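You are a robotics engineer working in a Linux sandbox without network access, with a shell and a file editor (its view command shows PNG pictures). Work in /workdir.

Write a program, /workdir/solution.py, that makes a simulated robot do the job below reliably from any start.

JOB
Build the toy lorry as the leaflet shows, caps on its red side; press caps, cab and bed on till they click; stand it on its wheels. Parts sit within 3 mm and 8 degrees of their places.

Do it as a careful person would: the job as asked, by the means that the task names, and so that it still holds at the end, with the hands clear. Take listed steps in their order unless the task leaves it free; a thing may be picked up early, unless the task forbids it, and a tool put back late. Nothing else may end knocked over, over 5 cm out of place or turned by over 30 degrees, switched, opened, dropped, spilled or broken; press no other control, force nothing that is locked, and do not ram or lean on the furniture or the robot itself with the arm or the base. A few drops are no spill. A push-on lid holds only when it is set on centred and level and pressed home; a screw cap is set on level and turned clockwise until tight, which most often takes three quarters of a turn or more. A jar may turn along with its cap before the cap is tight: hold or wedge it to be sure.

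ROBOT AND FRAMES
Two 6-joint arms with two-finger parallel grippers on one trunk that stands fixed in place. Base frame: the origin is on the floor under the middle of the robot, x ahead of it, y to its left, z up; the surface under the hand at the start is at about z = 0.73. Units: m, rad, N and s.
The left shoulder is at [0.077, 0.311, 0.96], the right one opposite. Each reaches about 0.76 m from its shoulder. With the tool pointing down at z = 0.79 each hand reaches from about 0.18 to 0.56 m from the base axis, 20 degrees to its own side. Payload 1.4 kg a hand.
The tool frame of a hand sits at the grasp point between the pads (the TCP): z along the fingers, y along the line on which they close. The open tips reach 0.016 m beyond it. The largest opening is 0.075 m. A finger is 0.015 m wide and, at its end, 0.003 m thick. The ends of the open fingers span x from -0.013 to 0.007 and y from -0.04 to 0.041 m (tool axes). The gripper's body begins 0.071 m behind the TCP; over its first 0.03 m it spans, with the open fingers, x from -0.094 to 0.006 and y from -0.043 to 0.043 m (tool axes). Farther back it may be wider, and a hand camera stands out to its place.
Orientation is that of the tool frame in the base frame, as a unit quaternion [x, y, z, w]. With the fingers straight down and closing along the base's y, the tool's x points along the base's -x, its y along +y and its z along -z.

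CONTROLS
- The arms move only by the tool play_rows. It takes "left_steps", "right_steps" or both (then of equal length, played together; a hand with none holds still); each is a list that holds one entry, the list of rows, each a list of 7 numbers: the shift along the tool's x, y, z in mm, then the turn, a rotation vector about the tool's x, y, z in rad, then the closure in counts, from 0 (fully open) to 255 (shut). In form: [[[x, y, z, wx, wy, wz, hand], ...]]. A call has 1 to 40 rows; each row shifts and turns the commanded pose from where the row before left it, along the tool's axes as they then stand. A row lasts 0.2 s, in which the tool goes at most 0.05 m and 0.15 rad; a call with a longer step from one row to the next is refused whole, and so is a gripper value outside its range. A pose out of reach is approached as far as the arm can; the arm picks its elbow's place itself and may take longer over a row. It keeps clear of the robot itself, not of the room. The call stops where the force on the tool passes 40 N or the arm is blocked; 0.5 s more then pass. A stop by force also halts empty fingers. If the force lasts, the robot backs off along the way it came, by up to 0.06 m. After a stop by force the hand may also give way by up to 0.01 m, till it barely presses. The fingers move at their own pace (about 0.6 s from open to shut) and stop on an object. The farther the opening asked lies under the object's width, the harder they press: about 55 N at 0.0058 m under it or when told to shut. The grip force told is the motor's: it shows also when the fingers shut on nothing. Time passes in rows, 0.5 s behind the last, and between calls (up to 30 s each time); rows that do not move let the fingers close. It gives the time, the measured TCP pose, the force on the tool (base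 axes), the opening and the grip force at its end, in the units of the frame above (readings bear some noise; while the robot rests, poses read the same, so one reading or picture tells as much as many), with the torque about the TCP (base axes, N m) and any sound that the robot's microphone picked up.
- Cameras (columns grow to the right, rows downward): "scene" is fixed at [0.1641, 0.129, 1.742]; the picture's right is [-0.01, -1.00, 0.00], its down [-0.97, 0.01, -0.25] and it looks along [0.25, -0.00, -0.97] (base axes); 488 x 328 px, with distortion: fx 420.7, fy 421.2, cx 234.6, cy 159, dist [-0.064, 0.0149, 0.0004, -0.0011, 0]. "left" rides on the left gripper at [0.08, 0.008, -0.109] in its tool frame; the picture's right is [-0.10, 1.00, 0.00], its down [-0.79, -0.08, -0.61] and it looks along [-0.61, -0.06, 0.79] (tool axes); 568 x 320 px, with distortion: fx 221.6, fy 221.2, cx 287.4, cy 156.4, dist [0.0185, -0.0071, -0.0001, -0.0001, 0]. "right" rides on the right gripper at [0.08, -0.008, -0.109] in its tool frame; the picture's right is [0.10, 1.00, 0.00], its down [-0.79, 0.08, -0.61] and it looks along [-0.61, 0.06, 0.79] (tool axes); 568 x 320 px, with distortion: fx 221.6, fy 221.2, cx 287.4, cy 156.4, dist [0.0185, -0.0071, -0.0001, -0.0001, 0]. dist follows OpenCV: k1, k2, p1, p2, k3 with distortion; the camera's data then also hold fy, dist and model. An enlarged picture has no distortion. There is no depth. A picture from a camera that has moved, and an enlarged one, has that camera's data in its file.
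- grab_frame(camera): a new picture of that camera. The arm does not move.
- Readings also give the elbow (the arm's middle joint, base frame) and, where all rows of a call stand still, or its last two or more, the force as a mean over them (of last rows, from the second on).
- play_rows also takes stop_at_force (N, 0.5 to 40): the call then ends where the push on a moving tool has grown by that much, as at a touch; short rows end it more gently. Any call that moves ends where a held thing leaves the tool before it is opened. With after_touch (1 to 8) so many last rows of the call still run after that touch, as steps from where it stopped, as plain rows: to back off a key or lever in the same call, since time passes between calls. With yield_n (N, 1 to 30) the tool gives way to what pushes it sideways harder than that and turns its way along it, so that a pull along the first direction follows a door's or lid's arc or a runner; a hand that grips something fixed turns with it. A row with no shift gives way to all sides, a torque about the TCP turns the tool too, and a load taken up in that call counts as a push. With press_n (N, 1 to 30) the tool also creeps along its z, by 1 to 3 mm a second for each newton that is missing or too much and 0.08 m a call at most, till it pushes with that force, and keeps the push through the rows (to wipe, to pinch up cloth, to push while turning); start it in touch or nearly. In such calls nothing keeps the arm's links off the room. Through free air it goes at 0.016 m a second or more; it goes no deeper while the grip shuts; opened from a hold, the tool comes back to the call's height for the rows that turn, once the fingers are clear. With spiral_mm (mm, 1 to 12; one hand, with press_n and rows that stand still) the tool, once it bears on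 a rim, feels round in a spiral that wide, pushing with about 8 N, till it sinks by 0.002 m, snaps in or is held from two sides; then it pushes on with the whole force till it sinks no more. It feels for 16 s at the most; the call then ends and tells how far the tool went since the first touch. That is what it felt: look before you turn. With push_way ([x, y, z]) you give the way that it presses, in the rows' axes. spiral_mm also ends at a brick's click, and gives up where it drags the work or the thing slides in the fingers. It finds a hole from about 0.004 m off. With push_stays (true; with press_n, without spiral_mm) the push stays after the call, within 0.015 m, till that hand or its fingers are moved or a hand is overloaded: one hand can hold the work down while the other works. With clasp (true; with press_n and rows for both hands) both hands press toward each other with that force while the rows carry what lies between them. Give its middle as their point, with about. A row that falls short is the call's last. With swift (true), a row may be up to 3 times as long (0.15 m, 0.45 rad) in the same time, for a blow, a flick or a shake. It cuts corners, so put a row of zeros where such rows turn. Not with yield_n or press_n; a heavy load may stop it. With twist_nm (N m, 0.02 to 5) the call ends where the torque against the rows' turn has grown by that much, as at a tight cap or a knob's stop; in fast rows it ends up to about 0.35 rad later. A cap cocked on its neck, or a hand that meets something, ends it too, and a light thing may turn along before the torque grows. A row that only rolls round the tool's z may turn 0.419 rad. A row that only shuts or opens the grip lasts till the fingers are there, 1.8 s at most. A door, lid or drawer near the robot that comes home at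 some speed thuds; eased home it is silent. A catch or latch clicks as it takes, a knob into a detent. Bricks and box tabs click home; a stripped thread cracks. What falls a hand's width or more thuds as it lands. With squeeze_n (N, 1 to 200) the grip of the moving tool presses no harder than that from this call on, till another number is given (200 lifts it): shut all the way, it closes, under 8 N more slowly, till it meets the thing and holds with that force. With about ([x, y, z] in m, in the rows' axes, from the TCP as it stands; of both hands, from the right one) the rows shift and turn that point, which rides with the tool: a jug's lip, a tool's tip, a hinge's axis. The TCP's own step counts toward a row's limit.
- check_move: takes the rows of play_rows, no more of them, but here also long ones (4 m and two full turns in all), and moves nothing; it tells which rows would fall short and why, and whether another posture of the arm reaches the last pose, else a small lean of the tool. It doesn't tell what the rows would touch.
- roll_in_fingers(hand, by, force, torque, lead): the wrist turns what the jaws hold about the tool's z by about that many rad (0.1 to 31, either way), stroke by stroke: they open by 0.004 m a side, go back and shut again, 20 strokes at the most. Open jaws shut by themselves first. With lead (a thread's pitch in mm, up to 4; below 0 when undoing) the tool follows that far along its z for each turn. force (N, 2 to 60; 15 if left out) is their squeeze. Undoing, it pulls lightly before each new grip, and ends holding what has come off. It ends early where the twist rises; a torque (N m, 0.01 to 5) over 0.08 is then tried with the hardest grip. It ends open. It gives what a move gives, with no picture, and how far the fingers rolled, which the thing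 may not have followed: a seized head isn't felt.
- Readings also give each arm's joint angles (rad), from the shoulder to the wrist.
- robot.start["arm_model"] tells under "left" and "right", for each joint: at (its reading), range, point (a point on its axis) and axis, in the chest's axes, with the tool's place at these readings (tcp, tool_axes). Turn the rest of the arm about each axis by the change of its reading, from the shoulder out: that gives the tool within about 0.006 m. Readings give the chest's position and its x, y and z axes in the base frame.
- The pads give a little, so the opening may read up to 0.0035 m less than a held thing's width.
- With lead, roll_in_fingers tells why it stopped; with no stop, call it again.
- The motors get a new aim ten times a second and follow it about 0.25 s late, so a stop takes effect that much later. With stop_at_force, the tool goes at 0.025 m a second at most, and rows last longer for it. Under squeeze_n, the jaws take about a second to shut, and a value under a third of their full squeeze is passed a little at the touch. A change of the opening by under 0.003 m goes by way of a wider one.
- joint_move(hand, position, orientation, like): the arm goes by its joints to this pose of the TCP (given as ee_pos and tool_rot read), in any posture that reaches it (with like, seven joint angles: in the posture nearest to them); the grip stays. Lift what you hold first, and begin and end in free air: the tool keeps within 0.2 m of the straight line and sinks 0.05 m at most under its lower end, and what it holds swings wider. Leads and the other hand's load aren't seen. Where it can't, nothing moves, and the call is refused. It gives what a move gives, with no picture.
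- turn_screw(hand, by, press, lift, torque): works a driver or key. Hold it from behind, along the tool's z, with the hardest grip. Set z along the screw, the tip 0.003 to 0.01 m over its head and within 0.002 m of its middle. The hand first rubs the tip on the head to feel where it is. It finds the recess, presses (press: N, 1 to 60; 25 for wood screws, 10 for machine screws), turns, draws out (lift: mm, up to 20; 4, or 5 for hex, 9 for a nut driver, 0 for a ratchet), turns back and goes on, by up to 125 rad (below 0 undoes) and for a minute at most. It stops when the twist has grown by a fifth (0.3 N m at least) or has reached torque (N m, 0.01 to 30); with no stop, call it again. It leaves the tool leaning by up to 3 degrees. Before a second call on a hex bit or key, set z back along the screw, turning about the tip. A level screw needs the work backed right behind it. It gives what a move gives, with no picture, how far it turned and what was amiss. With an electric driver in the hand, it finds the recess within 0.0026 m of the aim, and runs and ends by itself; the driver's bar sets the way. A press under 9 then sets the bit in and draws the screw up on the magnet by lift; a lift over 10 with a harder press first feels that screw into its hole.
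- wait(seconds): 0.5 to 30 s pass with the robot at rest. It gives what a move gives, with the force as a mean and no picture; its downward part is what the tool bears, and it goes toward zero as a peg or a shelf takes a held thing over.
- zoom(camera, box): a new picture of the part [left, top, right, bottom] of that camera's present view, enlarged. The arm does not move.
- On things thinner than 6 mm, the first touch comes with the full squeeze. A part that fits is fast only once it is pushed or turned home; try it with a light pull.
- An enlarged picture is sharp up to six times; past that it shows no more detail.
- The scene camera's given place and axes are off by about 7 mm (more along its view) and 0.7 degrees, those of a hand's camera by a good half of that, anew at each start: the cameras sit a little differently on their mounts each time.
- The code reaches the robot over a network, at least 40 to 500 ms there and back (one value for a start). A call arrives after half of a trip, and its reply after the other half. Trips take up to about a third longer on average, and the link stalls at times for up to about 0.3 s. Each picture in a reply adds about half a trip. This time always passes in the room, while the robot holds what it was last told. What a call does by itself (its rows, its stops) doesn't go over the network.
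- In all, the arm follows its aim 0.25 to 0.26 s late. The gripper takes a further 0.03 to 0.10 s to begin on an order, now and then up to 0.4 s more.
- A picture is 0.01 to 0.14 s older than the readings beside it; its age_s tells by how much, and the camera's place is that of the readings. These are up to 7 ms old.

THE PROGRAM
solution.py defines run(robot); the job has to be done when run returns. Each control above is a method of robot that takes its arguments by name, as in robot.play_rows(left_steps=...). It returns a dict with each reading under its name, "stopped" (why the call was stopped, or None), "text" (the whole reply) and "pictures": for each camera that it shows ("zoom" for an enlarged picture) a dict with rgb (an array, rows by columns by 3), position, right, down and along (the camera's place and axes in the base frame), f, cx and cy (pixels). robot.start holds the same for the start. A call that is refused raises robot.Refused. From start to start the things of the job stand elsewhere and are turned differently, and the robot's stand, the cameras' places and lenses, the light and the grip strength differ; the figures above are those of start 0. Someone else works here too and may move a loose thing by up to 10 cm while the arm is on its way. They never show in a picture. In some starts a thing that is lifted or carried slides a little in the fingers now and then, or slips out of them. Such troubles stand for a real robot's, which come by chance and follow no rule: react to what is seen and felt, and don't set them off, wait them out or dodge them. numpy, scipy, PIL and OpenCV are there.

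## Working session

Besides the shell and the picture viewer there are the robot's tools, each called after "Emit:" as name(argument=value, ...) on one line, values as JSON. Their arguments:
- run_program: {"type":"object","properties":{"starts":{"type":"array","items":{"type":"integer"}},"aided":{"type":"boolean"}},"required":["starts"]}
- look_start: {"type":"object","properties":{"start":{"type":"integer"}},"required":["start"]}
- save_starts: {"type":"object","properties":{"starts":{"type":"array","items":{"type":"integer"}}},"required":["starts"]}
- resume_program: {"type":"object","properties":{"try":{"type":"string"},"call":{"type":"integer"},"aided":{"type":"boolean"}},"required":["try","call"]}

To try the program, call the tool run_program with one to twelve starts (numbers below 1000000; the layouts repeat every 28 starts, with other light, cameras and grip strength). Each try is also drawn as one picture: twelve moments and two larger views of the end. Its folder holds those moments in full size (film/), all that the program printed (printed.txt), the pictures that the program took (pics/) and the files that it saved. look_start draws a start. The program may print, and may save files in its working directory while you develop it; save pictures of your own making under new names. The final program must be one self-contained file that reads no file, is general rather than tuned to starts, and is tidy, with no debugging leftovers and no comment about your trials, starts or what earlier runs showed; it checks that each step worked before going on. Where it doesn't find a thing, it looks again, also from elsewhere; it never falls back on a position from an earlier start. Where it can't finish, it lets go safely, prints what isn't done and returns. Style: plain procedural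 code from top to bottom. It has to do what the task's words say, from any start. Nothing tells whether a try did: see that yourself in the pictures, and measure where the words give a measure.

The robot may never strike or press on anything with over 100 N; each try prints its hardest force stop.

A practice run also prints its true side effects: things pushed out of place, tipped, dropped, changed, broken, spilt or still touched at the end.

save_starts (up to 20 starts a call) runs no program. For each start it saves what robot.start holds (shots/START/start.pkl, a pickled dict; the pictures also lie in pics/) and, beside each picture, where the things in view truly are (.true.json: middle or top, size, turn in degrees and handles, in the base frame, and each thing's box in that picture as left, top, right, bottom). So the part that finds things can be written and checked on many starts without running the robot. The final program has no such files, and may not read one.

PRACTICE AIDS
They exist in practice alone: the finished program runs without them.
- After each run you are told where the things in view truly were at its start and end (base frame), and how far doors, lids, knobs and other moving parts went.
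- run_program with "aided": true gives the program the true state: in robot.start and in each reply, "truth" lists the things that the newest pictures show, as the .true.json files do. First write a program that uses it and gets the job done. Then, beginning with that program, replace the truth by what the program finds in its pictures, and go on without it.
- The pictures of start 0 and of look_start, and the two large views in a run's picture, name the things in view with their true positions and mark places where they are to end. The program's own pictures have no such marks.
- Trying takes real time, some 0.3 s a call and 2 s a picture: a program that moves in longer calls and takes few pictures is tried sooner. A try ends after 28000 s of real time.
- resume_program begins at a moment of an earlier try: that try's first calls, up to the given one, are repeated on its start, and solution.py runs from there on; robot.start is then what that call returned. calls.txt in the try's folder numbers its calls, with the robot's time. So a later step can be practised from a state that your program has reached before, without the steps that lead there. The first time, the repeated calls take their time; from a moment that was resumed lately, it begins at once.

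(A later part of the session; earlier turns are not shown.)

```bash
cd /workdir; cat src/10_geometry.py src/20_shapes.py src/30_filter.py
```

```text
"""Builds the toy lorry on the two axles that stand in the jig, then stands it on its wheels.

The hand cameras find the parts by colour and measure them by fitting their outlines. A Kalman
filter joins these measurements and learns on the way how far each arm truly is from its readings.
"""
import functools
import itertools

import cv2
import numpy as np
from scipy.spatial import ConvexHull
from scipy.spatial.transform import Rotation

MM = 0.001
DEG = np.pi / 180
UP = np.array([0.0, 0.0, 1.0])
HANDS = ("left", "right")


class Record:
    """Named values."""

    def __init__(self, **values):
        self.__dict__.update(values)


class Setback(Exception):
    """An attempt at a step has failed."""


# ---------------------------------------------------------------- poses


def turn_x(a):
    c, s = np.cos(a), np.sin(a)
    return np.array([[1, 0, 0], [0, c, -s], [0, s, c]])


def turn_y(a):
    c, s = np.cos(a), np.sin(a)
    return np.array([[c, 0, s], [0, 1, 0], [-s, 0, c]])


def turn_z(a):
    c, s = np.cos(a), np.sin(a)
    return np.array([[c, -s, 0], [s, c, 0], [0, 0, 1]])


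def rotation(vector):
    return cv2.Rodrigues(np.array(vector, float))[0]


def rotation_vector(R):
    return Rotation.from_matrix(R).as_rotvec()


def pose(position=(0, 0, 0), R=np.eye(3)):
    T = np.eye(4)
    T[:3, :3], T[:3, 3] = R, position
    return T


def inverse(T):
    return pose(-T[:3, :3].T @ T[:3, 3], T[:3, :3].T)


def apply(T, points):
    return np.asarray(points) @ T[:3, :3].T + T[:3, 3]


def shifted(T, shift):
    return pose(T[:3, 3] + shift, T[:3, :3])


def nudged(T, step):
    """T after a shift and a turn about its own origin, both along the axes T is given in."""
    return pose(T[:3, 3] + step[:3], rotation(step[3:]) @ T[:3, :3])


def difference(A, B):
    """The step that nudges B to A."""
    return np.r_[A[:3, 3] - B[:3, 3], rotation_vector(A[:3, :3] @ B[:3, :3].T)]


def yaw_of(T):
    return np.arctan2(T[1, 0], T[0, 0])


def leaning(position, heading, lean):
    """A tool pose with the fingers down, leaning so that they point toward the heading."""
    return pose(position, turn_z(heading) @ turn_y(np.pi - lean))


def norm(v):
    return np.linalg.norm(v, axis=-1)


# ---------------------------------------------------------------- the arms

BASE = {"left": np.array([0.06, 0.3, 0.96]), "right": np.array([0.06, -0.3, 0.96])}
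OUTWARD = {"left": 1.0, "right": -1.0}
SHOULDER, UPPER_ARM, WRIST = 0.02, 0.264, 0.074
FOREARM, FOREARM_BEND = np.hypot(0.06, 0.245), np.arctan2(0.06, 0.245)
WRIST_TO_TCP = np.array([0.044, 0.0, 0.1663])
JOINT_LOW = np.array([-2.58, -1.535, 0.40, -1.535, -1.535, -2.059])
JOINT_HIGH = np.array([2.58, 2.059, 3.054, 1.535, 1.535, 2.059])


def arm_chain(hand, q):
    """Shoulder, elbow, forearm's end, wrist frame and tool pose for six joint angles."""
    swing, tilt = turn_z(q[0]), q[1] + q[2] + q[3]
    out = swing[:, 0]
    shoulder = BASE[hand] + SHOULDER * out
    elbow = shoulder + UPPER_ARM * (np.sin(q[1]) * out + np.cos(q[1]) * UP)
    slope = q[1] + q[2] - FOREARM_BEND
    end = elbow + FOREARM * (np.sin(slope) * out + np.cos(slope) * UP)
    wrist = pose(end + WRIST * (np.sin(tilt) * out + np.cos(tilt) * UP), swing @ turn_y(tilt))
    R = wrist[:3, :3] @ turn_x(q[4]) @ turn_z(q[5])
    return shoulder, elbow, end, wrist, pose(wrist[:3, 3] + R @ WRIST_TO_TCP, R)


def tool_pose(hand, q):
    return arm_chain(hand, q)[4]


def joint_angles(hand, T):
    """Joint angles for a tool pose, elbow up; a pose out of reach gives a straight elbow."""
    wrist = T[:3, 3] - T[:3, :3] @ WRIST_TO_TCP - BASE[hand]
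    swing = np.arctan2(wrist[1], wrist[0])
    R = turn_z(-swing) @ T[:3, :3]
    tilt = np.arctan2(R[0, 2], R[2, 2]) % (2 * np.pi)
    out = np.hypot(wrist[0], wrist[1]) - SHOULDER - WRIST * np.sin(tilt)
    up = wrist[2] - WRIST * np.cos(tilt)
    cosine = (out**2 + up**2 - UPPER_ARM**2 - FOREARM**2) / (2 * UPPER_ARM * FOREARM)
    bend = np.arccos(np.clip(cosine, -1, 1))
    lift = np.arctan2(out, up) - np.arctan2(FOREARM * np.sin(bend), UPPER_ARM + FOREARM * np.cos(bend))
    elbow = bend + FOREARM_BEND
    return np.array([swing, lift, elbow, tilt - lift - elbow,
                     -np.arcsin(np.clip(R[1, 2], -1, 1)), np.arctan2(R[1, 0], R[1, 1])])


def joint_room(q):
    """How far the nearest joint is from its end."""
    return min((q - JOINT_LOW).min(), (JOINT_HIGH - q).min())


def gravity_load(hand, q):
    """Rough torques of the arm's own weight on its joints, under which the joints flex."""
    shoulder, elbow, end, wrist, tool = arm_chain(hand, q)
    middle = wrist[:3, 3]
    masses = np.array([1.3, 1.0, 0.45, 1.0])
    centres = np.array([(shoulder + elbow) / 2, (elbow + end) / 2, (end + middle) / 2, middle + 0.05 * tool[:3, 2]])
    load = np.zeros(6)
    for joint, (origin, axis) in enumerate(zip((shoulder, elbow, end, middle), wrist[:3, [1, 1, 1, 0]].T)):
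        lever = masses[joint:] @ (centres[joint:] - origin)
        load[joint + 1] = 9.81 * (lever[0] * axis[1] - lever[1] * axis[0])
    return load


# ---------------------------------------------------------------- shapes
# Everything is made of convex shapes. A shape's tone says how it stands out from what is behind it.


def shape(points, tone=None, rounding=0.0, facing=None, hollow=False):
    """A convex shape given in mm; one with a facing is a flat mark seen from that side only."""
    points = np.array(points, float) * MM
    planes = None
    if facing is None:
        planes = np.unique(ConvexHull(points).equations.round(7), axis=0) - [0, 0, 0, rounding * MM]
    return Record(points=points, tone=tone, rounding=rounding * MM, facing=facing, planes=planes,
                  middle=(points.max(0) + points.min(0)) / 2, half=np.ptp(points, axis=0) / 2 + rounding * MM,
                  is_round=len(points) > 8, is_solid=facing is None and not hollow)


def block(xs, ys, zs, tone=None, rounding=0.0, **sort):
    spans = [(low + rounding, high - rounding) for low, high in (xs, ys, zs)]
    return shape(list(itertools.product(*spans)), tone, rounding, **sort)


def ring(radius, z, x=0.0, corners=40):
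    angles = np.arange(corners) * 2 * np.pi / corners
    radius = radius * (1 + np.pi**2 / (3 * corners**2))
    return np.c_[x + radius * np.cos(angles), radius * np.sin(angles), np.full(corners, z)]


def drum(radius, low, high, tone=None, x=0.0, corners=40):
    return shape(np.r_[ring(radius, low, x, corners), ring(radius, high, x, corners)], tone)


def disc(radius, z, tone, x=0.0):
    return shape(ring(radius, z, x), tone, facing=UP)


TABLE_Z = 0.73
JIG_TOP, AXLE_LENGTH, AXLE_X = 18 * MM, 112 * MM, 55 * MM
CHASSIS_WIDTH, CHASSIS_DECK, AXLE_HEIGHT = 44 * MM, 18 * MM, 9 * MM
PEGS = (-63, -3, 35, 63)
PEG_LENGTH = 7 * MM
ON_DECK_X = {"cab": 53 * MM, "bed": -33 * MM}
LEAFLET_SLOPE = 62 * DEG

SHAPES = {
    "table": [],
    "fingertips": [],
    "wheel": [drum(26, 0, 14, "dark"), disc(12.7, 14, "yellow")],
    "spacer": [shape(np.vstack([ring(r, z, corners=24) for r, z in ((5.15, 0), (5.5, 0.35), (5.5, 13.65), (5.15, 14))]),
                     "dark")],
    "cap": [shape(np.vstack([ring(6, 0, corners=24)] + [ring(3 + 3 * np.cos(a), 12 + 3 * np.sin(a), corners=24)
                                                      for a in np.linspace(0, np.pi / 2, 5)]), "red")],
    "chassis": [block((-85, 85), (-22, 22), (0, 18), "wood"),
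                block((-42, 42), (-22, -22), (3, 15), "red", facing=(0, -1, 0))]
               + [drum(3, 18, 25, x=x, corners=8) for x in PEGS],
    "cab": [block((-30, 30), (-23, 23), (0, 9), "blue"), block((-30, 8), (-23, 23), (9, 50), "blue", 2),
            block((8, 30), (-23, 23), (9, 27), "blue", 2)],
    "bed": [block((-50, 50), (-27, 27), (0, 28), "yellow", hollow=True)]
           + [block((-50, 50), ys, (0, 28)) for ys in ((-27, -23), (23, 27))]
           + [block(xs, (-27, 27), (0, 28)) for xs in ((-50, -46), (46, 50))],
    "jig": [block((-85, 85), (-25, 25), (0, 18), "wood"), block((-106, 106), (-11, 11), (0, 6))],
    "stack": [block((-85, 85), (-26, 26), (18, 118))],
    "stand": [block((-90, 162), (-450, 450), (810, 865), hollow=True), block((-90, 150), (-450, 450), (810, 865)),
              drum(25, 865, 1700, x=-55, corners=8)],
    "axle": [shape(np.r_[ring(2, 0, corners=16), ring(2, 109, corners=16), ring(0.8, 112, corners=16)], "steel"),
             disc(6, 0, "light")],
    "leaflet": [block((-210, 210), (0, 300), (-150, 0)), block((-210, 210), (0, 300), (0, 0), "light", facing=UP)],
}
ROUND = ("wheel", "spacer", "cap", "axle")
HEIGHT = {"wheel": 14 * MM, "spacer": 14 * MM, "cap": 15 * MM, "chassis": 18 * MM, "cab": 50 * MM, "bed": 28 * MM,
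          "jig": JIG_TOP}
WIDTH = {"wheel": 52 * MM, "spacer": 11 * MM, "cap": 12 * MM, "chassis": 44 * MM, "cab": 46 * MM, "bed": 54 * MM,
         "jig": 50 * MM}
LENGTH = {**WIDTH, "chassis": 170 * MM, "cab": 60 * MM, "bed": 100 * MM, "jig": 170 * MM}
PARTS = {"wheel": 4, "cab": 1, "bed": 1, "chassis": 1, "cap": 2, "spacer": 4}

# A finger in slices along the tool's z: (z, x of its back, thickness), in mm. Its front is at x = 7.
FINGER = [(16, -4.9, 2.8), (7, -9, 4), (-8, -24, 7), (-16, -32, 9), (-34, -54, 16), (-49, -89, 22), (-56, -110, 24),
          (-71, -110, 24)]
FULL_OPENING = 75 * MM
PINCH = np.array([1.5, 0, 10]) * MM


def finger_slab(slices, side, opening, tone=None):
    half = opening / MM / 2
    return shape([(x, side * y, z) for z, back, thick in slices for x in (7, back) for y in (half, half + thick)], tone)


def gripper_shapes(opening):
    """The fingers and the body behind them, as far as they hide things from the hand's camera."""
    return [block((-94, 8), (-45, 45), (-95, -68))] + [
        finger_slab(slices, side, opening) for side in (-1, 1) for slices in (FINGER[:3], FINGER[2:5], FINGER[4:])]


# ---------------------------------------------------------------- what is known: a Kalman filter
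# Each arm has 24 unknowns: joint offsets, joint flex, a passing joint error and the camera's seat.
# Each thing has 6: its pose on its parent, which is another thing or a hand.

OFFSET, FLEX, PASSING, SEAT = (slice(6 * k, 6 * k + 6) for k in range(4))
PASSING_SPREAD = np.array([3.0, 3.0, 3.0, 3.5, 3.5, 3.5]) * 1e-3
PASSING_TRAVEL = np.array([0.01, 0.3, 0.3, 0.3, 0.05, 0.05])
ARM_SPREAD = np.r_[np.array([1.2, 2.5, 2.5, 2.5, 2.0, 2.0]) * DEG, np.array([0, 2, 3.5, 10, 10, 0]) * 1e-3,
                   PASSING_SPREAD, np.array([3, 3, 7]) * MM, [0.35 * DEG] * 3]


def spread(shift, turn):
    """Six standard deviations from shifts in mm and turns in degrees."""
    return np.r_[np.broadcast_to(shift, 3) * MM, np.broadcast_to(turn, 3) * DEG]


def lying_spread(kind, T):
    """How little is known of a thing that rests somewhere near T on the table."""
    return spread((50, 50, 0.1), (0.1, 0.1, 0 if kind in ROUND and abs(T[2, 2]) > 0.9 else 15))


def cross_matrix(v):
    return np.array([[0, -v[2], v[1]], [v[2], 0, -v[0]], [-v[1], v[0], 0]])


def to_twist(origin, axes):
    """Maps a step about origin, along axes, to a twist of the base frame."""
    return np.block([[axes, cross_matrix(origin) @ axes], [np.zeros((3, 3)), axes]])


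def start_filter(w):
    """The joint offsets may be large, but they leave the tool near its reading in a usual posture."""
    w.P = np.diag(np.r_[ARM_SPREAD, ARM_SPREAD]**2)
    for hand, arm in w.arms.items():
        usual = leaning((0.4, 0.15 * OUTWARD[hand], 0.85), 0, 0)
        J = np.linalg.solve(to_twist(usual[:3, 3], np.eye(3)), tool_twists(w, arm, joint_angles(hand, usual)))[:3]
        learn(w, J, np.eye(3) / (10 * MM)**2, np.zeros(3))


def rows_of(w, thing):
    first = 48 + 6 * w.things.index(thing)
    return np.arange(first, first + 6)


def add_thing(w, kind, parent, T, deviations):
    thing = Record(kind=kind, parent=parent, T=T, shapes=SHAPES[kind], seen=0, missed=0, failures=0, direction=0)
    w.things.append(thing)
    w.P = np.pad(w.P, (0, 6))
    w.P[-6:, -6:] = np.diag(deviations**2)
    return thing


def drop_thing(w, thing):
    for child in children(w, thing):
        drop_thing(w, child)
    rows = rows_of(w, thing)
    w.P = np.delete(np.delete(w.P, rows, 0), rows, 1)
    w.things.remove(thing)


def children(w, parent):
    return [thing for thing in w.things if thing.parent is parent]


def family(w, thing):
    return [thing] + [member for child in children(w, thing) for member in family(w, child)]


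def base_of(w, thing):
    """What stands on the table and carries the thing, or the thing itself."""
    return thing if thing is w.table or thing.parent is w.table else base_of(w, thing.parent)


def loose(w, kind):
    return [thing for thing in children(w, w.table) if thing.kind == kind]


def joint_error(arm, q):
    return arm.x[OFFSET] + arm.x[FLEX] * gravity_load(arm.hand, q) + arm.x[PASSING]


def true_joints(arm):
    return arm.q + joint_error(arm, arm.q)


def where(item):
    """The best estimate of a thing's or a tool's true pose."""
    if item is None:
        return np.eye(4)
    if item.kind == "arm":
        return tool_pose(item.hand, true_joints(item))
    return where(item.parent) @ item.T


def corners_of(thing, T):
    return apply(T, np.vstack([s.points for s in thing.shapes]))


def reading_for(arm, true):
    """The joint readings at which the joints truly have these angles."""
    return true - joint_error(arm, true - arm.x[OFFSET])


def camera_pose(arm):
    return where(arm) @ arm.mount @ nudged(np.eye(4), arm.x[SEAT])


def tool_twists(w, arm, q):
    true = q + joint_error(arm, q)
    T = tool_pose(arm.hand, true)
    steps = [difference(tool_pose(arm.hand, true + 1e-5 * e), T) / 1e-5 for e in np.eye(6)]
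    joints = to_twist(T[:3, 3], np.eye(3)) @ np.transpose(steps)
    J = np.zeros((6, len(w.P)))
    J[:, arm.rows[:18]] = np.hstack([joints, joints * gravity_load(arm.hand, q), joints])
    return J


def twists(w, item):
    """How a thing's or a tool's pose depends on the unknowns."""
    if item is None:
        return np.zeros((6, len(w.P)))
    if item.kind == "arm":
        return tool_twists(w, item, item.q)
    J = twists(w, item.parent)
    J[:, rows_of(w, item)] = to_twist(where(item)[:3, 3], where(item.parent)[:3, :3])
    return J


def camera_twists(w, arm):
    J, C = twists(w, arm), camera_pose(arm)
    J[:, arm.rows[SEAT]] = to_twist(C[:3, 3], C[:3, :3])
    return J


def note_joints(w, arm, q):
    """Takes new joint readings; the passing error fades with the way gone."""
    way = abs(q - arm.q) + 0.01 * norm(q - arm.q)
    kept = np.exp(-np.maximum(way / PASSING_TRAVEL, norm(q - arm.q) / 0.6))
    rows = arm.rows[PASSING]
    arm.q = q
    arm.x[PASSING] *= kept
    w.P[rows] *= kept[:, None]
    w.P[:, rows] *= kept
    w.P[rows, rows] += (1 - kept**2) * PASSING_SPREAD**2


def loosen(w, thing, deviations):
    """The thing may have moved on its parent by about so much."""
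    rows = rows_of(w, thing)
    w.P[rows, rows] += deviations**2


def seat(w, thing, parent, T, deviations):
    """The thing is known to sit on parent at T."""
    rows = rows_of(w, thing)
    w.P[rows], w.P[:, rows] = 0, 0
    thing.parent, thing.T = parent, T
    loosen(w, thing, deviations)


def hand_over(w, thing, parent):
    """The thing stays where it is and from now on moves with parent."""
    T, frame, rows = where(thing), where(parent), rows_of(w, thing)
    A = np.eye(len(w.P))
    A[rows] = np.linalg.solve(to_twist(T[:3, 3], frame[:3, :3]), twists(w, thing) - twists(w, parent))
    w.P = A @ w.P @ A.T
    thing.parent, thing.T = parent, inverse(frame) @ T


def learn(w, J, weight, pull):
    """Takes in a measurement of J times the unknowns, given as an information matrix and vector."""
    PJ = w.P @ J.T
    gain = PJ @ np.linalg.inv(np.eye(len(J)) + weight @ J @ PJ)
    step = gain @ pull
    w.P -= gain @ weight @ PJ.T
    w.P = (w.P + w.P.T) / 2
    for arm in w.arms.values():
        arm.x += step[arm.rows]
    for thing, own in zip(w.things, step[48:].reshape(-1, 6)):
        thing.T = nudged(thing.T, own)
```

```bash
cd /workdir; cat src/40_vision.py src/50_motion.py src/55_room.py
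```

```text
# ---------------------------------------------------------------- measuring in pictures


def tone_of(tone, rgb):
    """A number that is higher on a shape of that tone than around it."""
    r, g, b = rgb[..., 0], rgb[..., 1], rgb[..., 2]
    if tone in ("dark", "light", "steel"):
        return (-0.5 if tone == "dark" else 0.5) * np.log((r + g + b) / 3 + 12)
    more, less = {"yellow": (g, b), "wood": (r, b), "red": (r, g), "blue": (b, r)}[tone]
    return (more - less) / (more + less + 20)


def pixels(view, points):
    return points[..., :2] / points[..., 2:] * view.f + view.centre


def rays(view, uv):
    uv = np.asarray(uv, float)
    return np.concatenate([(uv - view.centre) / view.f, np.ones(uv.shape[:-1] + (1,))], -1)


def on_level(view, uv, z):
    """Where the sight lines through these pixels meet the level z, in the base frame."""
    C = camera_pose(view.arm)
    along = rays(view, uv) @ C[:3, :3].T
    return C[:3, 3] + along * (z - C[2, 3]) / np.minimum(along[..., 2:], -1e-3)


def in_view(view, uv, margin):
    return np.all((uv > margin) & (uv < np.array(view.rgb.shape[1::-1]) - 1 - margin), axis=-1)


def colours(view, uv):
    grid = uv.reshape(len(uv), -1, 2).astype(np.float32)
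    return cv2.remap(view.rgb, grid, None, cv2.INTER_LINEAR, borderMode=cv2.BORDER_REPLICATE).reshape(*uv.shape[:-1], 3)


def solids_in_view(w, view, but):
    """The planes, in the camera's frame, of all that may hide the thing `but`."""
    to_camera = inverse(camera_pose(view.arm))
    bodies = [(where(t), t.shapes, 0.3 * MM) for t in w.things if t is not but]
    if but.kind != "fingertips":
        bodies.append((where(view.arm), gripper_shapes(view.opening), 0.6 * MM))
    return [s.planes @ inverse(to_camera @ T) - [0, 0, 0, margin]
            for T, shapes, margin in bodies for s in shapes if s.planes is not None]


def crossed(points, planes, reach=0.993):
    """Which sight lines pass through the convex solid before reach times the way to the points."""
    slope = points @ planes[:, :3].T
    meet = -planes[:, 3] / np.where(abs(slope) < 1e-12, 1e-12, slope)
    enter = np.where(slope < 0, meet, 0).max(1, initial=0)
    return enter < np.where(slope >= 0, meet, reach).min(1, initial=reach)


def shape_outline(view, s, M):
    """Points on the outline of one shape at the pose M in the camera's frame, and outward normals in the picture."""
    corners = apply(M, s.points)
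    if corners[:, 2].min() < 0.01:
        return None
    if s.facing is not None and M[:3, :3] @ s.facing @ corners.mean(0) > -0.15 * norm(corners.mean(0)):
        return None
    uv = pixels(view, corners)
    order = cv2.convexHull(uv.astype(np.float32), returnPoints=False).ravel()
    ahead = np.roll(order, -1)
    side = uv[ahead] - uv[order]
    ends = np.cumsum(norm(side))
    if s.facing is not None and ends[-1] < 30:
        return None
    count = int(np.clip(ends[-1] / 4, 12, 240))
    along = (np.arange(count) + 0.5) * ends[-1] / count
    k = np.searchsorted(ends, along)
    share = (1 - (ends[k] - along) / norm(side[k]))[:, None]
    near, far = corners[order[k]], corners[ahead[k]]
    share = share * near[:, 2:] / (share * near[:, 2:] + (1 - share) * far[:, 2:])
    points = near + share * (far - near)
    normals = side[k][:, ::-1] * [1, -1] / norm(side[k])[:, None]
    outward = np.c_[normals, -np.sum(normals * points[:, :2], 1) / points[:, 2]]
    return points + s.rounding * outward / norm(outward)[:, None], normals


def outline(view, thing, M, solids):
    """The visible outline: points, normals and which shape each belongs to; and the share that is visible."""
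    found, total = [], 0
    own = [(s, s.planes @ inverse(M)) for s in thing.shapes if s.planes is not None]
    for number, s in enumerate(thing.shapes):
        drawn = s.tone and shape_outline(view, s, M)
        if not drawn:
            continue
        points, normals = drawn
        beside = [rays(view, pixels(view, points) + k * normals) * points[:, 2:] for k in (-2, 2)]
        keep = np.ones(len(points), bool)
        for other, planes in own:
            if other is not s and s.facing is None:
                keep &= ~crossed(beside[1], planes, 9)
        total += keep.sum()
        keep &= in_view(view, pixels(view, points), 4)
        for planes in solids:
            keep &= ~crossed(beside[1], planes) & ~crossed(beside[0], planes, 0.97)
        found.append((points[keep], normals[keep], np.full(keep.sum(), number)))
    if not found:
        return np.zeros((0, 3)), np.zeros((0, 2)), np.zeros(0, int), 0.0
    points, normals, numbers = (np.concatenate(part) for part in zip(*found))
    return points, normals, numbers, len(points) / max(total, 1)


def edge_profiles(view, thing, points, normals, numbers, reach):
    """Across each outline point, from -reach to reach pixels: how like its edge it looks, and the colour slope."""
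    across = np.arange(-reach - 2, reach + 3)[:, None, None] * normals[:, None, None]
    along = np.array([-1.5, 0, 1.5])[:, None] * (normals[:, ::-1] * [1, -1])[:, None, None]
    rgb = colours(view, pixels(view, points)[:, None, None] + across + along).mean(2)
    score = np.zeros((len(points), 2 * reach + 1))
    for number in np.unique(numbers):
        tone, own = thing.shapes[number].tone, numbers == number
        level = tone_of(tone, rgb[own])
        drop = (level[:, :-4] + 2 * level[:, 1:-3] - 2 * level[:, 3:-1] - level[:, 4:]) / 3
        score[own] = abs(drop) if tone == "steel" else drop
    slope = norm(rgb[:, 3:-1] - rgb[:, 1:-3])
    return np.maximum(score, 0) / (abs(score) + 0.08), slope


def best_shift(score, normals, reach):
    """The shift in the picture that lays the most outline points on edges."""
    steps = np.arange(-reach, reach + 1)
    shifts = np.stack(np.meshgrid(steps, steps), -1).reshape(-1, 2)
    shifts = shifts[norm(shifts) <= reach]
    places = np.rint(shifts @ normals.T).astype(int) + reach
    total = score[np.arange(len(normals)), places].mean(1) * (1 - 0.15 * (norm(shifts) / reach)**2)
    return shifts[total.argmax()]


def nearest_edges(score, slope, expected, width):
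    """For each outline point the offset of its edge, to a fraction of a pixel, and the edge's strength."""
    reach = score.shape[1] // 2
    offsets, rows = np.arange(-reach, reach + 1), np.arange(len(score))
    peak = (score * np.exp(-0.5 * ((offsets - expected[:, None]) / width)**2)).argmax(1)
    strength = score[rows, peak]
    peak = np.where(abs(offsets - offsets[peak, None]) <= 1, slope * (score + 0.1), -1)[:, 1:-1].argmax(1) + 1
    before, top, after = (slope[rows, peak + k] for k in (-1, 0, 1))
    fraction = 0.5 * (before - after) / np.minimum(before + after - 2 * top, -1e-6)
    return offsets[peak] + np.clip(fraction, -1, 1), strength


def edge_equations(view, thing, M, points, normals, numbers):
    """How each edge offset changes with a step of M, and with a bias in the size of its shape."""
    along = np.c_[normals, -np.sum(normals * points[:, :2], 1) / points[:, 2]] * view.f / points[:, 2:]
    return np.hstack([along, np.cross(points - M[:3, 3], along), np.eye(len(thing.shapes))[numbers]])


def fit(w, view, thing, start=None, reach=None):
    """Fits a thing's outline to the picture, from its estimated pose or from start. None if it is hidden."""
    C = camera_pose(view.arm)
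    expected = inverse(C) @ where(thing)
    M = expected if start is None else inverse(C) @ start
    J = np.linalg.solve(to_twist(where(thing)[:3, 3], C[:3, :3]), twists(w, thing) - camera_twists(w, view.arm))
    noise = spread(0.1 + 0.25 * norm(M[:3, 3]) / MM / view.f, 0.12)**2
    doubt = J @ w.P @ J.T + np.diag(noise)
    if reach is None:
        reach = 3 + 3 * view.f * np.sqrt(np.trace(doubt[:3, :3])) / norm(M[:3, 3])
    solids = solids_in_view(w, view, thing)
    prior = np.eye(6 + len(thing.shapes)) / 0.5**2
    prior[:6, :6] = np.linalg.inv(doubt)
    for width in (None, 4, 2.5, 1.5, 1.5):
        points, normals, numbers, share = outline(view, thing, M, solids)
        if len(points) < 8:
            return None
        span = int(2 * width + 1 if width else np.clip(reach, 4, 45))
        score, slope = edge_profiles(view, thing, points, normals, numbers, span)
        guess = np.zeros(len(points)) if width else normals @ best_shift(score, normals, span)
        width = width or np.clip(span / 4, 2, 6)
        offsets, strength = nearest_edges(score, slope, guess, width)
        A = edge_equations(view, thing, M, points, normals, numbers)
        gone = np.r_[difference(M, expected), np.zeros(len(thing.shapes))]
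        for _ in range(4):
            trust = strength**2 / (1 + ((offsets - guess) / (0.5 * width))**2)**2 / 0.45**2
            step = np.linalg.solve(A.T * trust @ A + prior, A.T @ (trust * offsets) - prior @ gone)
            guess = A @ step
        linear_about, M = M, nudged(M, step[:6])
    H, pull = A.T * trust @ A, A.T @ (trust * offsets)
    blend = H[:6, 6:] @ np.linalg.inv(H[6:, 6:] + prior[6:, 6:])
    weight = H[:6, :6] - blend @ H[6:, :6]
    pull = pull[:6] - blend @ pull[6:] + weight @ difference(linear_about, expected)
    soften = np.linalg.inv(np.eye(6) + weight * noise)
    agree = (abs(offsets - guess) < 1.2) & (strength > 0.3)
    moved = difference(M, expected)
    return Record(J=J, weight=soften @ weight, pull=soften @ pull, support=agree.mean(), share=share,
                  count=len(agree), merit=2 * agree.sum() - len(agree), surprise=np.sqrt(moved @ prior[:6, :6] @ moved),
                  contrast=np.percentile(strength[numbers == numbers[0]], 25), pose=C @ M)


def accept(w, thing, found):
    learn(w, found.J, found.weight, found.pull)
    thing.seen, thing.missed = thing.seen + 1, 0


# ---------------------------------------------------------------- moving an arm
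# The joints are soft: each trails its aim by its friction, so aims are set relative to the readings.

STIFFNESS = np.array([80, 80, 80, 10, 10, 10])
IDLE_LAG, LAG_PER_LOAD = np.array([3.3, 3.6, 5, 4, 4.5, 4.6]) * 1e-3, np.array([0, 1.2, 1, 5.5, 4, 0]) * 1e-3


def reading_pose(reply, hand):
    return pose(reply[hand + "_ee_pos"], Rotation.from_quat(reply[hand + "_tool_rot"]).as_matrix())


def listen(w, reply):
    w.heard += "".join(line for line in reply["text"].splitlines() if line.startswith("heard"))


def lose(w, thing, reason):
    """Forgets a thing that has to be looked for again, and gives up the attempt."""
    w.last_seen[thing.kind] = where(thing)[:2, 3]
    if thing in w.things:
        drop_thing(w, thing)
    raise Setback(f"the {thing.kind} {reason}")


def take_readings(w, reply):
    for hand, arm in w.arms.items():
        note_joints(w, arm, joint_angles(hand, reading_pose(reply, hand)))
        arm.opening, arm.force = reply[hand + "_width"], np.array(reply[hand + "_contact_force"])
        arm.joints = list(reply[hand + "_joint angles"])
    listen(w, reply)


def play(w, arm, aims):
    """Plays one row for each of these joint aims. A stop, or the loss of what the hand holds, is a setback."""
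    aims = np.clip(aims, JOINT_LOW, JOINT_HIGH)
    for first in range(0, len(aims), 40):
        poses = [tool_pose(arm.hand, q) for q in [arm.aim, *aims[first:first + 40]]]
        steps = [inverse(a) @ b for a, b in zip(poses, poses[1:])]
        rows = [[*(step[:3, 3] / MM).tolist(), *rotation_vector(step[:3, :3]).tolist(), arm.closure] for step in steps]
        reply = w.robot.play_rows(**{arm.hand + "_steps": [rows]})
        take_readings(w, reply)
        arm.aim = aims[first:first + 40][-1]
        if reply["stopped"]:
            arm.aim, arm.way, arm.adrift = arm.q, np.zeros(6), True
        for thing in children(w, arm):
            if arm.opening < 0.8 * arm.width - 2 * MM or "left the tool" in (reply["stopped"] or ""):
                lose(w, thing, "has slipped out of the fingers")
        if reply["stopped"]:
            raise Setback(reply["stopped"])


def reset_aim(w, arm):
    """After a stop the aim is known only roughly. In free air, this sets it anew."""
    T, q = tool_pose(arm.hand, arm.q), arm.q
    take_readings(w, w.robot.joint_move(hand=arm.hand, position=T[:3, 3].tolist(), like=arm.joints,
                                        orientation=Rotation.from_matrix(T[:3, :3]).as_quat().tolist()))
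    arm.aim, arm.way, arm.adrift = q, np.zeros(6), False


def between(hand, a, b, stride):
    """Joint angles from after a up to b, so spaced that the tool goes at most stride from one to the next."""
    poses = [tool_pose(hand, q) for q in np.linspace(a, b, 7)]
    fastest = np.max([[norm(d[:3]), norm(d[3:])] for d in map(difference, poses[1:], poses)], 0)
    return list(np.linspace(a, b, 2 + int(6 * max(fastest / (stride, 0.13))))[1:])


def friction_lag(arm, q):
    return IDLE_LAG + LAG_PER_LOAD * abs(gravity_load(arm.hand, q))


def follow(w, arm, places):
    """Leads the joint readings through these places."""
    aims, last = [arm.aim], arm.q
    lead = (arm.aim - arm.q) / friction_lag(arm, arm.q)
    for place in places:
        way = np.where(abs(place - last) > 1e-3, np.sign(place - last), arm.way)
        kept = np.exp(-abs(place - last) / 0.3)
        lead = np.where(way == arm.way, kept * lead + (1 - kept) * way, 1.1 * way + 0.25 * lead)
        aims += between(arm.hand, aims[-1], place + lead * friction_lag(arm, place), 40 * MM)
        arm.way, last = way, place
    play(w, arm, aims[1:])


def glide(w, arm, *goals):
    """Moves the tool along straight lines through these true poses."""
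    poses = []
    for start, goal in zip((where(arm),) + goals, goals):
        step = difference(goal, start)
        count = 1 + int(max(norm(step[:3]) / (10 * MM), norm(step[3:]) / 0.1))
        poses += [nudged(start, step * share) for share in np.linspace(0, 1, count + 1)[1:]]
    follow(w, arm, [reading_for(arm, joint_angles(arm.hand, T)) for T in poses])


def push_down(w, arm, force):
    """Sets the joint aims so far beyond where the joints are that the pinch point pushes down with this force."""
    heights = [apply(tool_pose(arm.hand, true_joints(arm) + step), PINCH)[2] for step in np.r_[np.eye(6), np.zeros((1, 6))] * 1e-5]
    levers = (heights[:6] - heights[6]) / 1e-5
    aim = arm.q - force * levers / STIFFNESS
    arm.way = np.zeros(6)
    play(w, arm, between(arm.hand, arm.aim, aim, 10 * MM) + [aim])


def set_opening(w, arm, opening):
    closure = int(np.clip(round(255 * (1 - opening / FULL_OPENING)), 0, 255))
    if closure != arm.closure:
        arm.closure = closure
        play(w, arm, [arm.aim] * 2)


# ---------------------------------------------------------------- keeping clear of things
# The arm and its load are spheres (x, y, z, radius); all else is boxes with rounded upright edges.

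PARKED = np.array([0.6, 0.0, 1.6, 1.3, 0.0, 0.0])
ROOM_TO_TRAVEL, ROOM_TO_WORK, ROOM_TO_TOUCH = 22 * MM, 12 * MM, 2.5 * MM


@functools.lru_cache(None)
def hand_spheres(opening_mm):
    depths, backs, thicknesses = np.array(FINGER[::-1]).T
    spheres = []
    for z in (14.6, 10, 5, 0, -6, -12, -19, -27, -36, -46, -58):
        back, r = np.interp(z, depths, backs), np.interp(z, depths, thicknesses) / 2
        spheres += [(x, side * (opening_mm / 2 + r), z, r) for side in (-1, 1)
                    for x in np.linspace(7 - r, back + r, 3 if z > 0 else 6)]
    spheres += [(x, y, -84, 15) for x in np.linspace(-82, -6, 6) for y in np.linspace(-32, 32, 5)]
    spheres += [(-44, 0, z, 38) for z in (-115, -140)] + [(89, y, -121, 15) for y in (-8, 8)]
    spheres += [(x, 0, -140 + 0.2 * x, 16) for x in (0, 20, 40, 60)]
    return np.array(spheres) * MM


def load_spheres(w, thing, T):
    """Points on a thing, and on all that sits on it, were it at the pose T."""
    spheres = []
    for member in family(w, thing):
        for s in member.shapes:
            grid = itertools.product(*[np.linspace(-h, h, 2 + int(h / (10 * MM))) for h in s.half])
            points = s.points[::1 + len(s.points) // 24] if s.is_round else s.middle + np.array(list(grid))
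            spheres += list(apply(T @ inverse(where(thing)) @ where(member), points))
    return np.pad(spheres, ((0, 0), (0, 1)))


def tool_spheres(w, arm):
    loads = [load_spheres(w, thing, thing.T) for thing in children(w, arm)]
    return np.vstack([hand_spheres(round(arm.opening / MM))] + loads)


def arm_spheres(hand, q, on_tool):
    shoulder, elbow, end, wrist, tool = arm_chain(hand, q)
    links = np.r_[np.linspace(elbow, end, 6), [wrist[:3, 3], (shoulder + elbow) / 2]]
    return np.r_[np.c_[links, np.full(len(links), 48 * MM)], np.c_[apply(tool, on_tool[:, :3]), on_tool[:, 3]]]


def obstacles(w, arm, room, near=(), without=()):
    """All that the arm can hit and the room to leave around it; the things in `near` need hardly any."""
    skipped = [member for thing in children(w, arm) + list(without) for member in family(w, thing)]
    touched = [member for thing in near if thing is not w.table for member in family(w, thing)]
    boxes = [(pose((0, 0, TABLE_Z - 1)), (2, 2, 1), 0, ROOM_TO_TOUCH if near else room)]
    for thing in w.things:
        needed = ROOM_TO_TOUCH if thing in touched else room + (15 * MM if thing.kind == "leaflet" else 0)
        boxes += [(where(thing) @ pose(s.middle), s.half, s.half[0] * s.is_round, needed)
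                  for s in thing.shapes if s.is_solid and thing not in skipped]
    for other in w.arms.values():
        if other is not arm and not near:
            bulk = np.array([(-44, 0, -80, 85), (0, 0, -10, 45), (80, 0, -121, 35)]) * MM
            boxes += [(pose(s[:3]), s[[3, 3, 3]], s[3], room) for s in arm_spheres(other.hand, true_joints(other), bulk)]
    poses, halves, corners, rooms = (np.array(column, float) for column in zip(*boxes))
    return Record(poses=poses, halves=halves[:, None], corners=corners[:, None], rooms=rooms)


def freedom(scene, spheres):
    """For each obstacle, the gap to the nearest sphere as a share of the room it should have."""
    out = abs((spheres[:, :3] - scene.poses[:, None, :3, 3]) @ scene.poses[:, :3, :3]) - scene.halves
    x, y, z = out[..., 0] + scene.corners, out[..., 1] + scene.corners, out[..., 2]
    side = np.hypot(np.maximum(x, 0), np.maximum(y, 0)) + np.minimum(np.maximum(x, y), 0) - scene.corners
    gaps = np.hypot(np.maximum(side, 0), np.maximum(z, 0)) + np.minimum(np.maximum(side, z), 0)
    return (gaps - spheres[:, 3]).min(1) / scene.rooms


def ways_out(hand, q):
    """Lists of joint angles that lead from q up into free air."""
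    T = tool_pose(hand, q)
    inward = -turn_z(q[0])[:, 0]
    steps = [0.05 * UP, 0.1 * UP, 0.06 * UP + 0.05 * inward, -0.06 * T[:3, 2], 0.12 * UP + 0.1 * inward]
    raised = [np.clip(joint_angles(hand, shifted(T, step)), JOINT_LOW + 0.04, JOINT_HIGH - 0.04) for step in steps]
    tucked = np.r_[q[0], PARKED[1:3], np.clip(q[1:4].sum() - PARKED[1:3].sum(), -1.3, 1.3), q[4:]]
    return [[]] + [[r] for r in raised] + [[r, tucked] for r in raised[:4]]


def travel(w, arm, goal):
    """Takes the arm through free air to these true joint angles, by the shortest route that leaves room."""
    scene, on_tool, start = obstacles(w, arm, ROOM_TO_TRAVEL), tool_spheres(w, arm), true_joints(arm)
    ends = [(arm_spheres(arm.hand, q, on_tool[:1])[-1, :3], freedom(scene, arm_spheres(arm.hand, q, on_tool)))
            for q in (start, goal)]

    @functools.lru_cache(None)
    def lack(a, b):
        worst = 0
        for q in between(arm.hand, np.array(a), np.array(b), 20 * MM):
            spheres = arm_spheres(arm.hand, q, on_tool)
            wanted = np.min([free - 0.1 + norm(spheres[8, :3] - place) / 0.2 for place, free in ends], 0)
            worst = max(worst, (np.minimum(wanted, 1) - freedom(scene, spheres)).max())
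            if worst > 0.7:
                return np.inf
        return worst

    routes = [[start] + out + back[::-1] + [goal]
              for out in ways_out(arm.hand, start) for back in ways_out(arm.hand, goal)]
    _, route = cheapest([(norm(np.diff(route, axis=0)).sum(), route) for route in routes],
                        lambda route: 20 * max(lack(tuple(a), tuple(b)) for a, b in zip(route, route[1:])))
    if route is None:
        raise Setback(f"the {arm.hand} arm finds no free way")
    follow(w, arm, [reading_for(arm, q) for q in route[1:]])
    if arm.adrift:
        reset_aim(w, arm)


def cheapest(options, further):
    """The lowest total cost and its item, among (cost, item) pairs whose further cost takes time to work out."""
    best = (np.inf, None)
    for cost, item in sorted(options, key=lambda option: option[0]):
        if cost >= best[0]:
            break
        cost += further(item)
        if cost < best[0]:
            best = (cost, item)
    return best


def park(w, arm):
    goal = PARKED * [OUTWARD[arm.hand], 1, 1, 1, 1, 1]
    if norm(true_joints(arm) - goal) > 0.2:
        travel(w, arm, goal)
```

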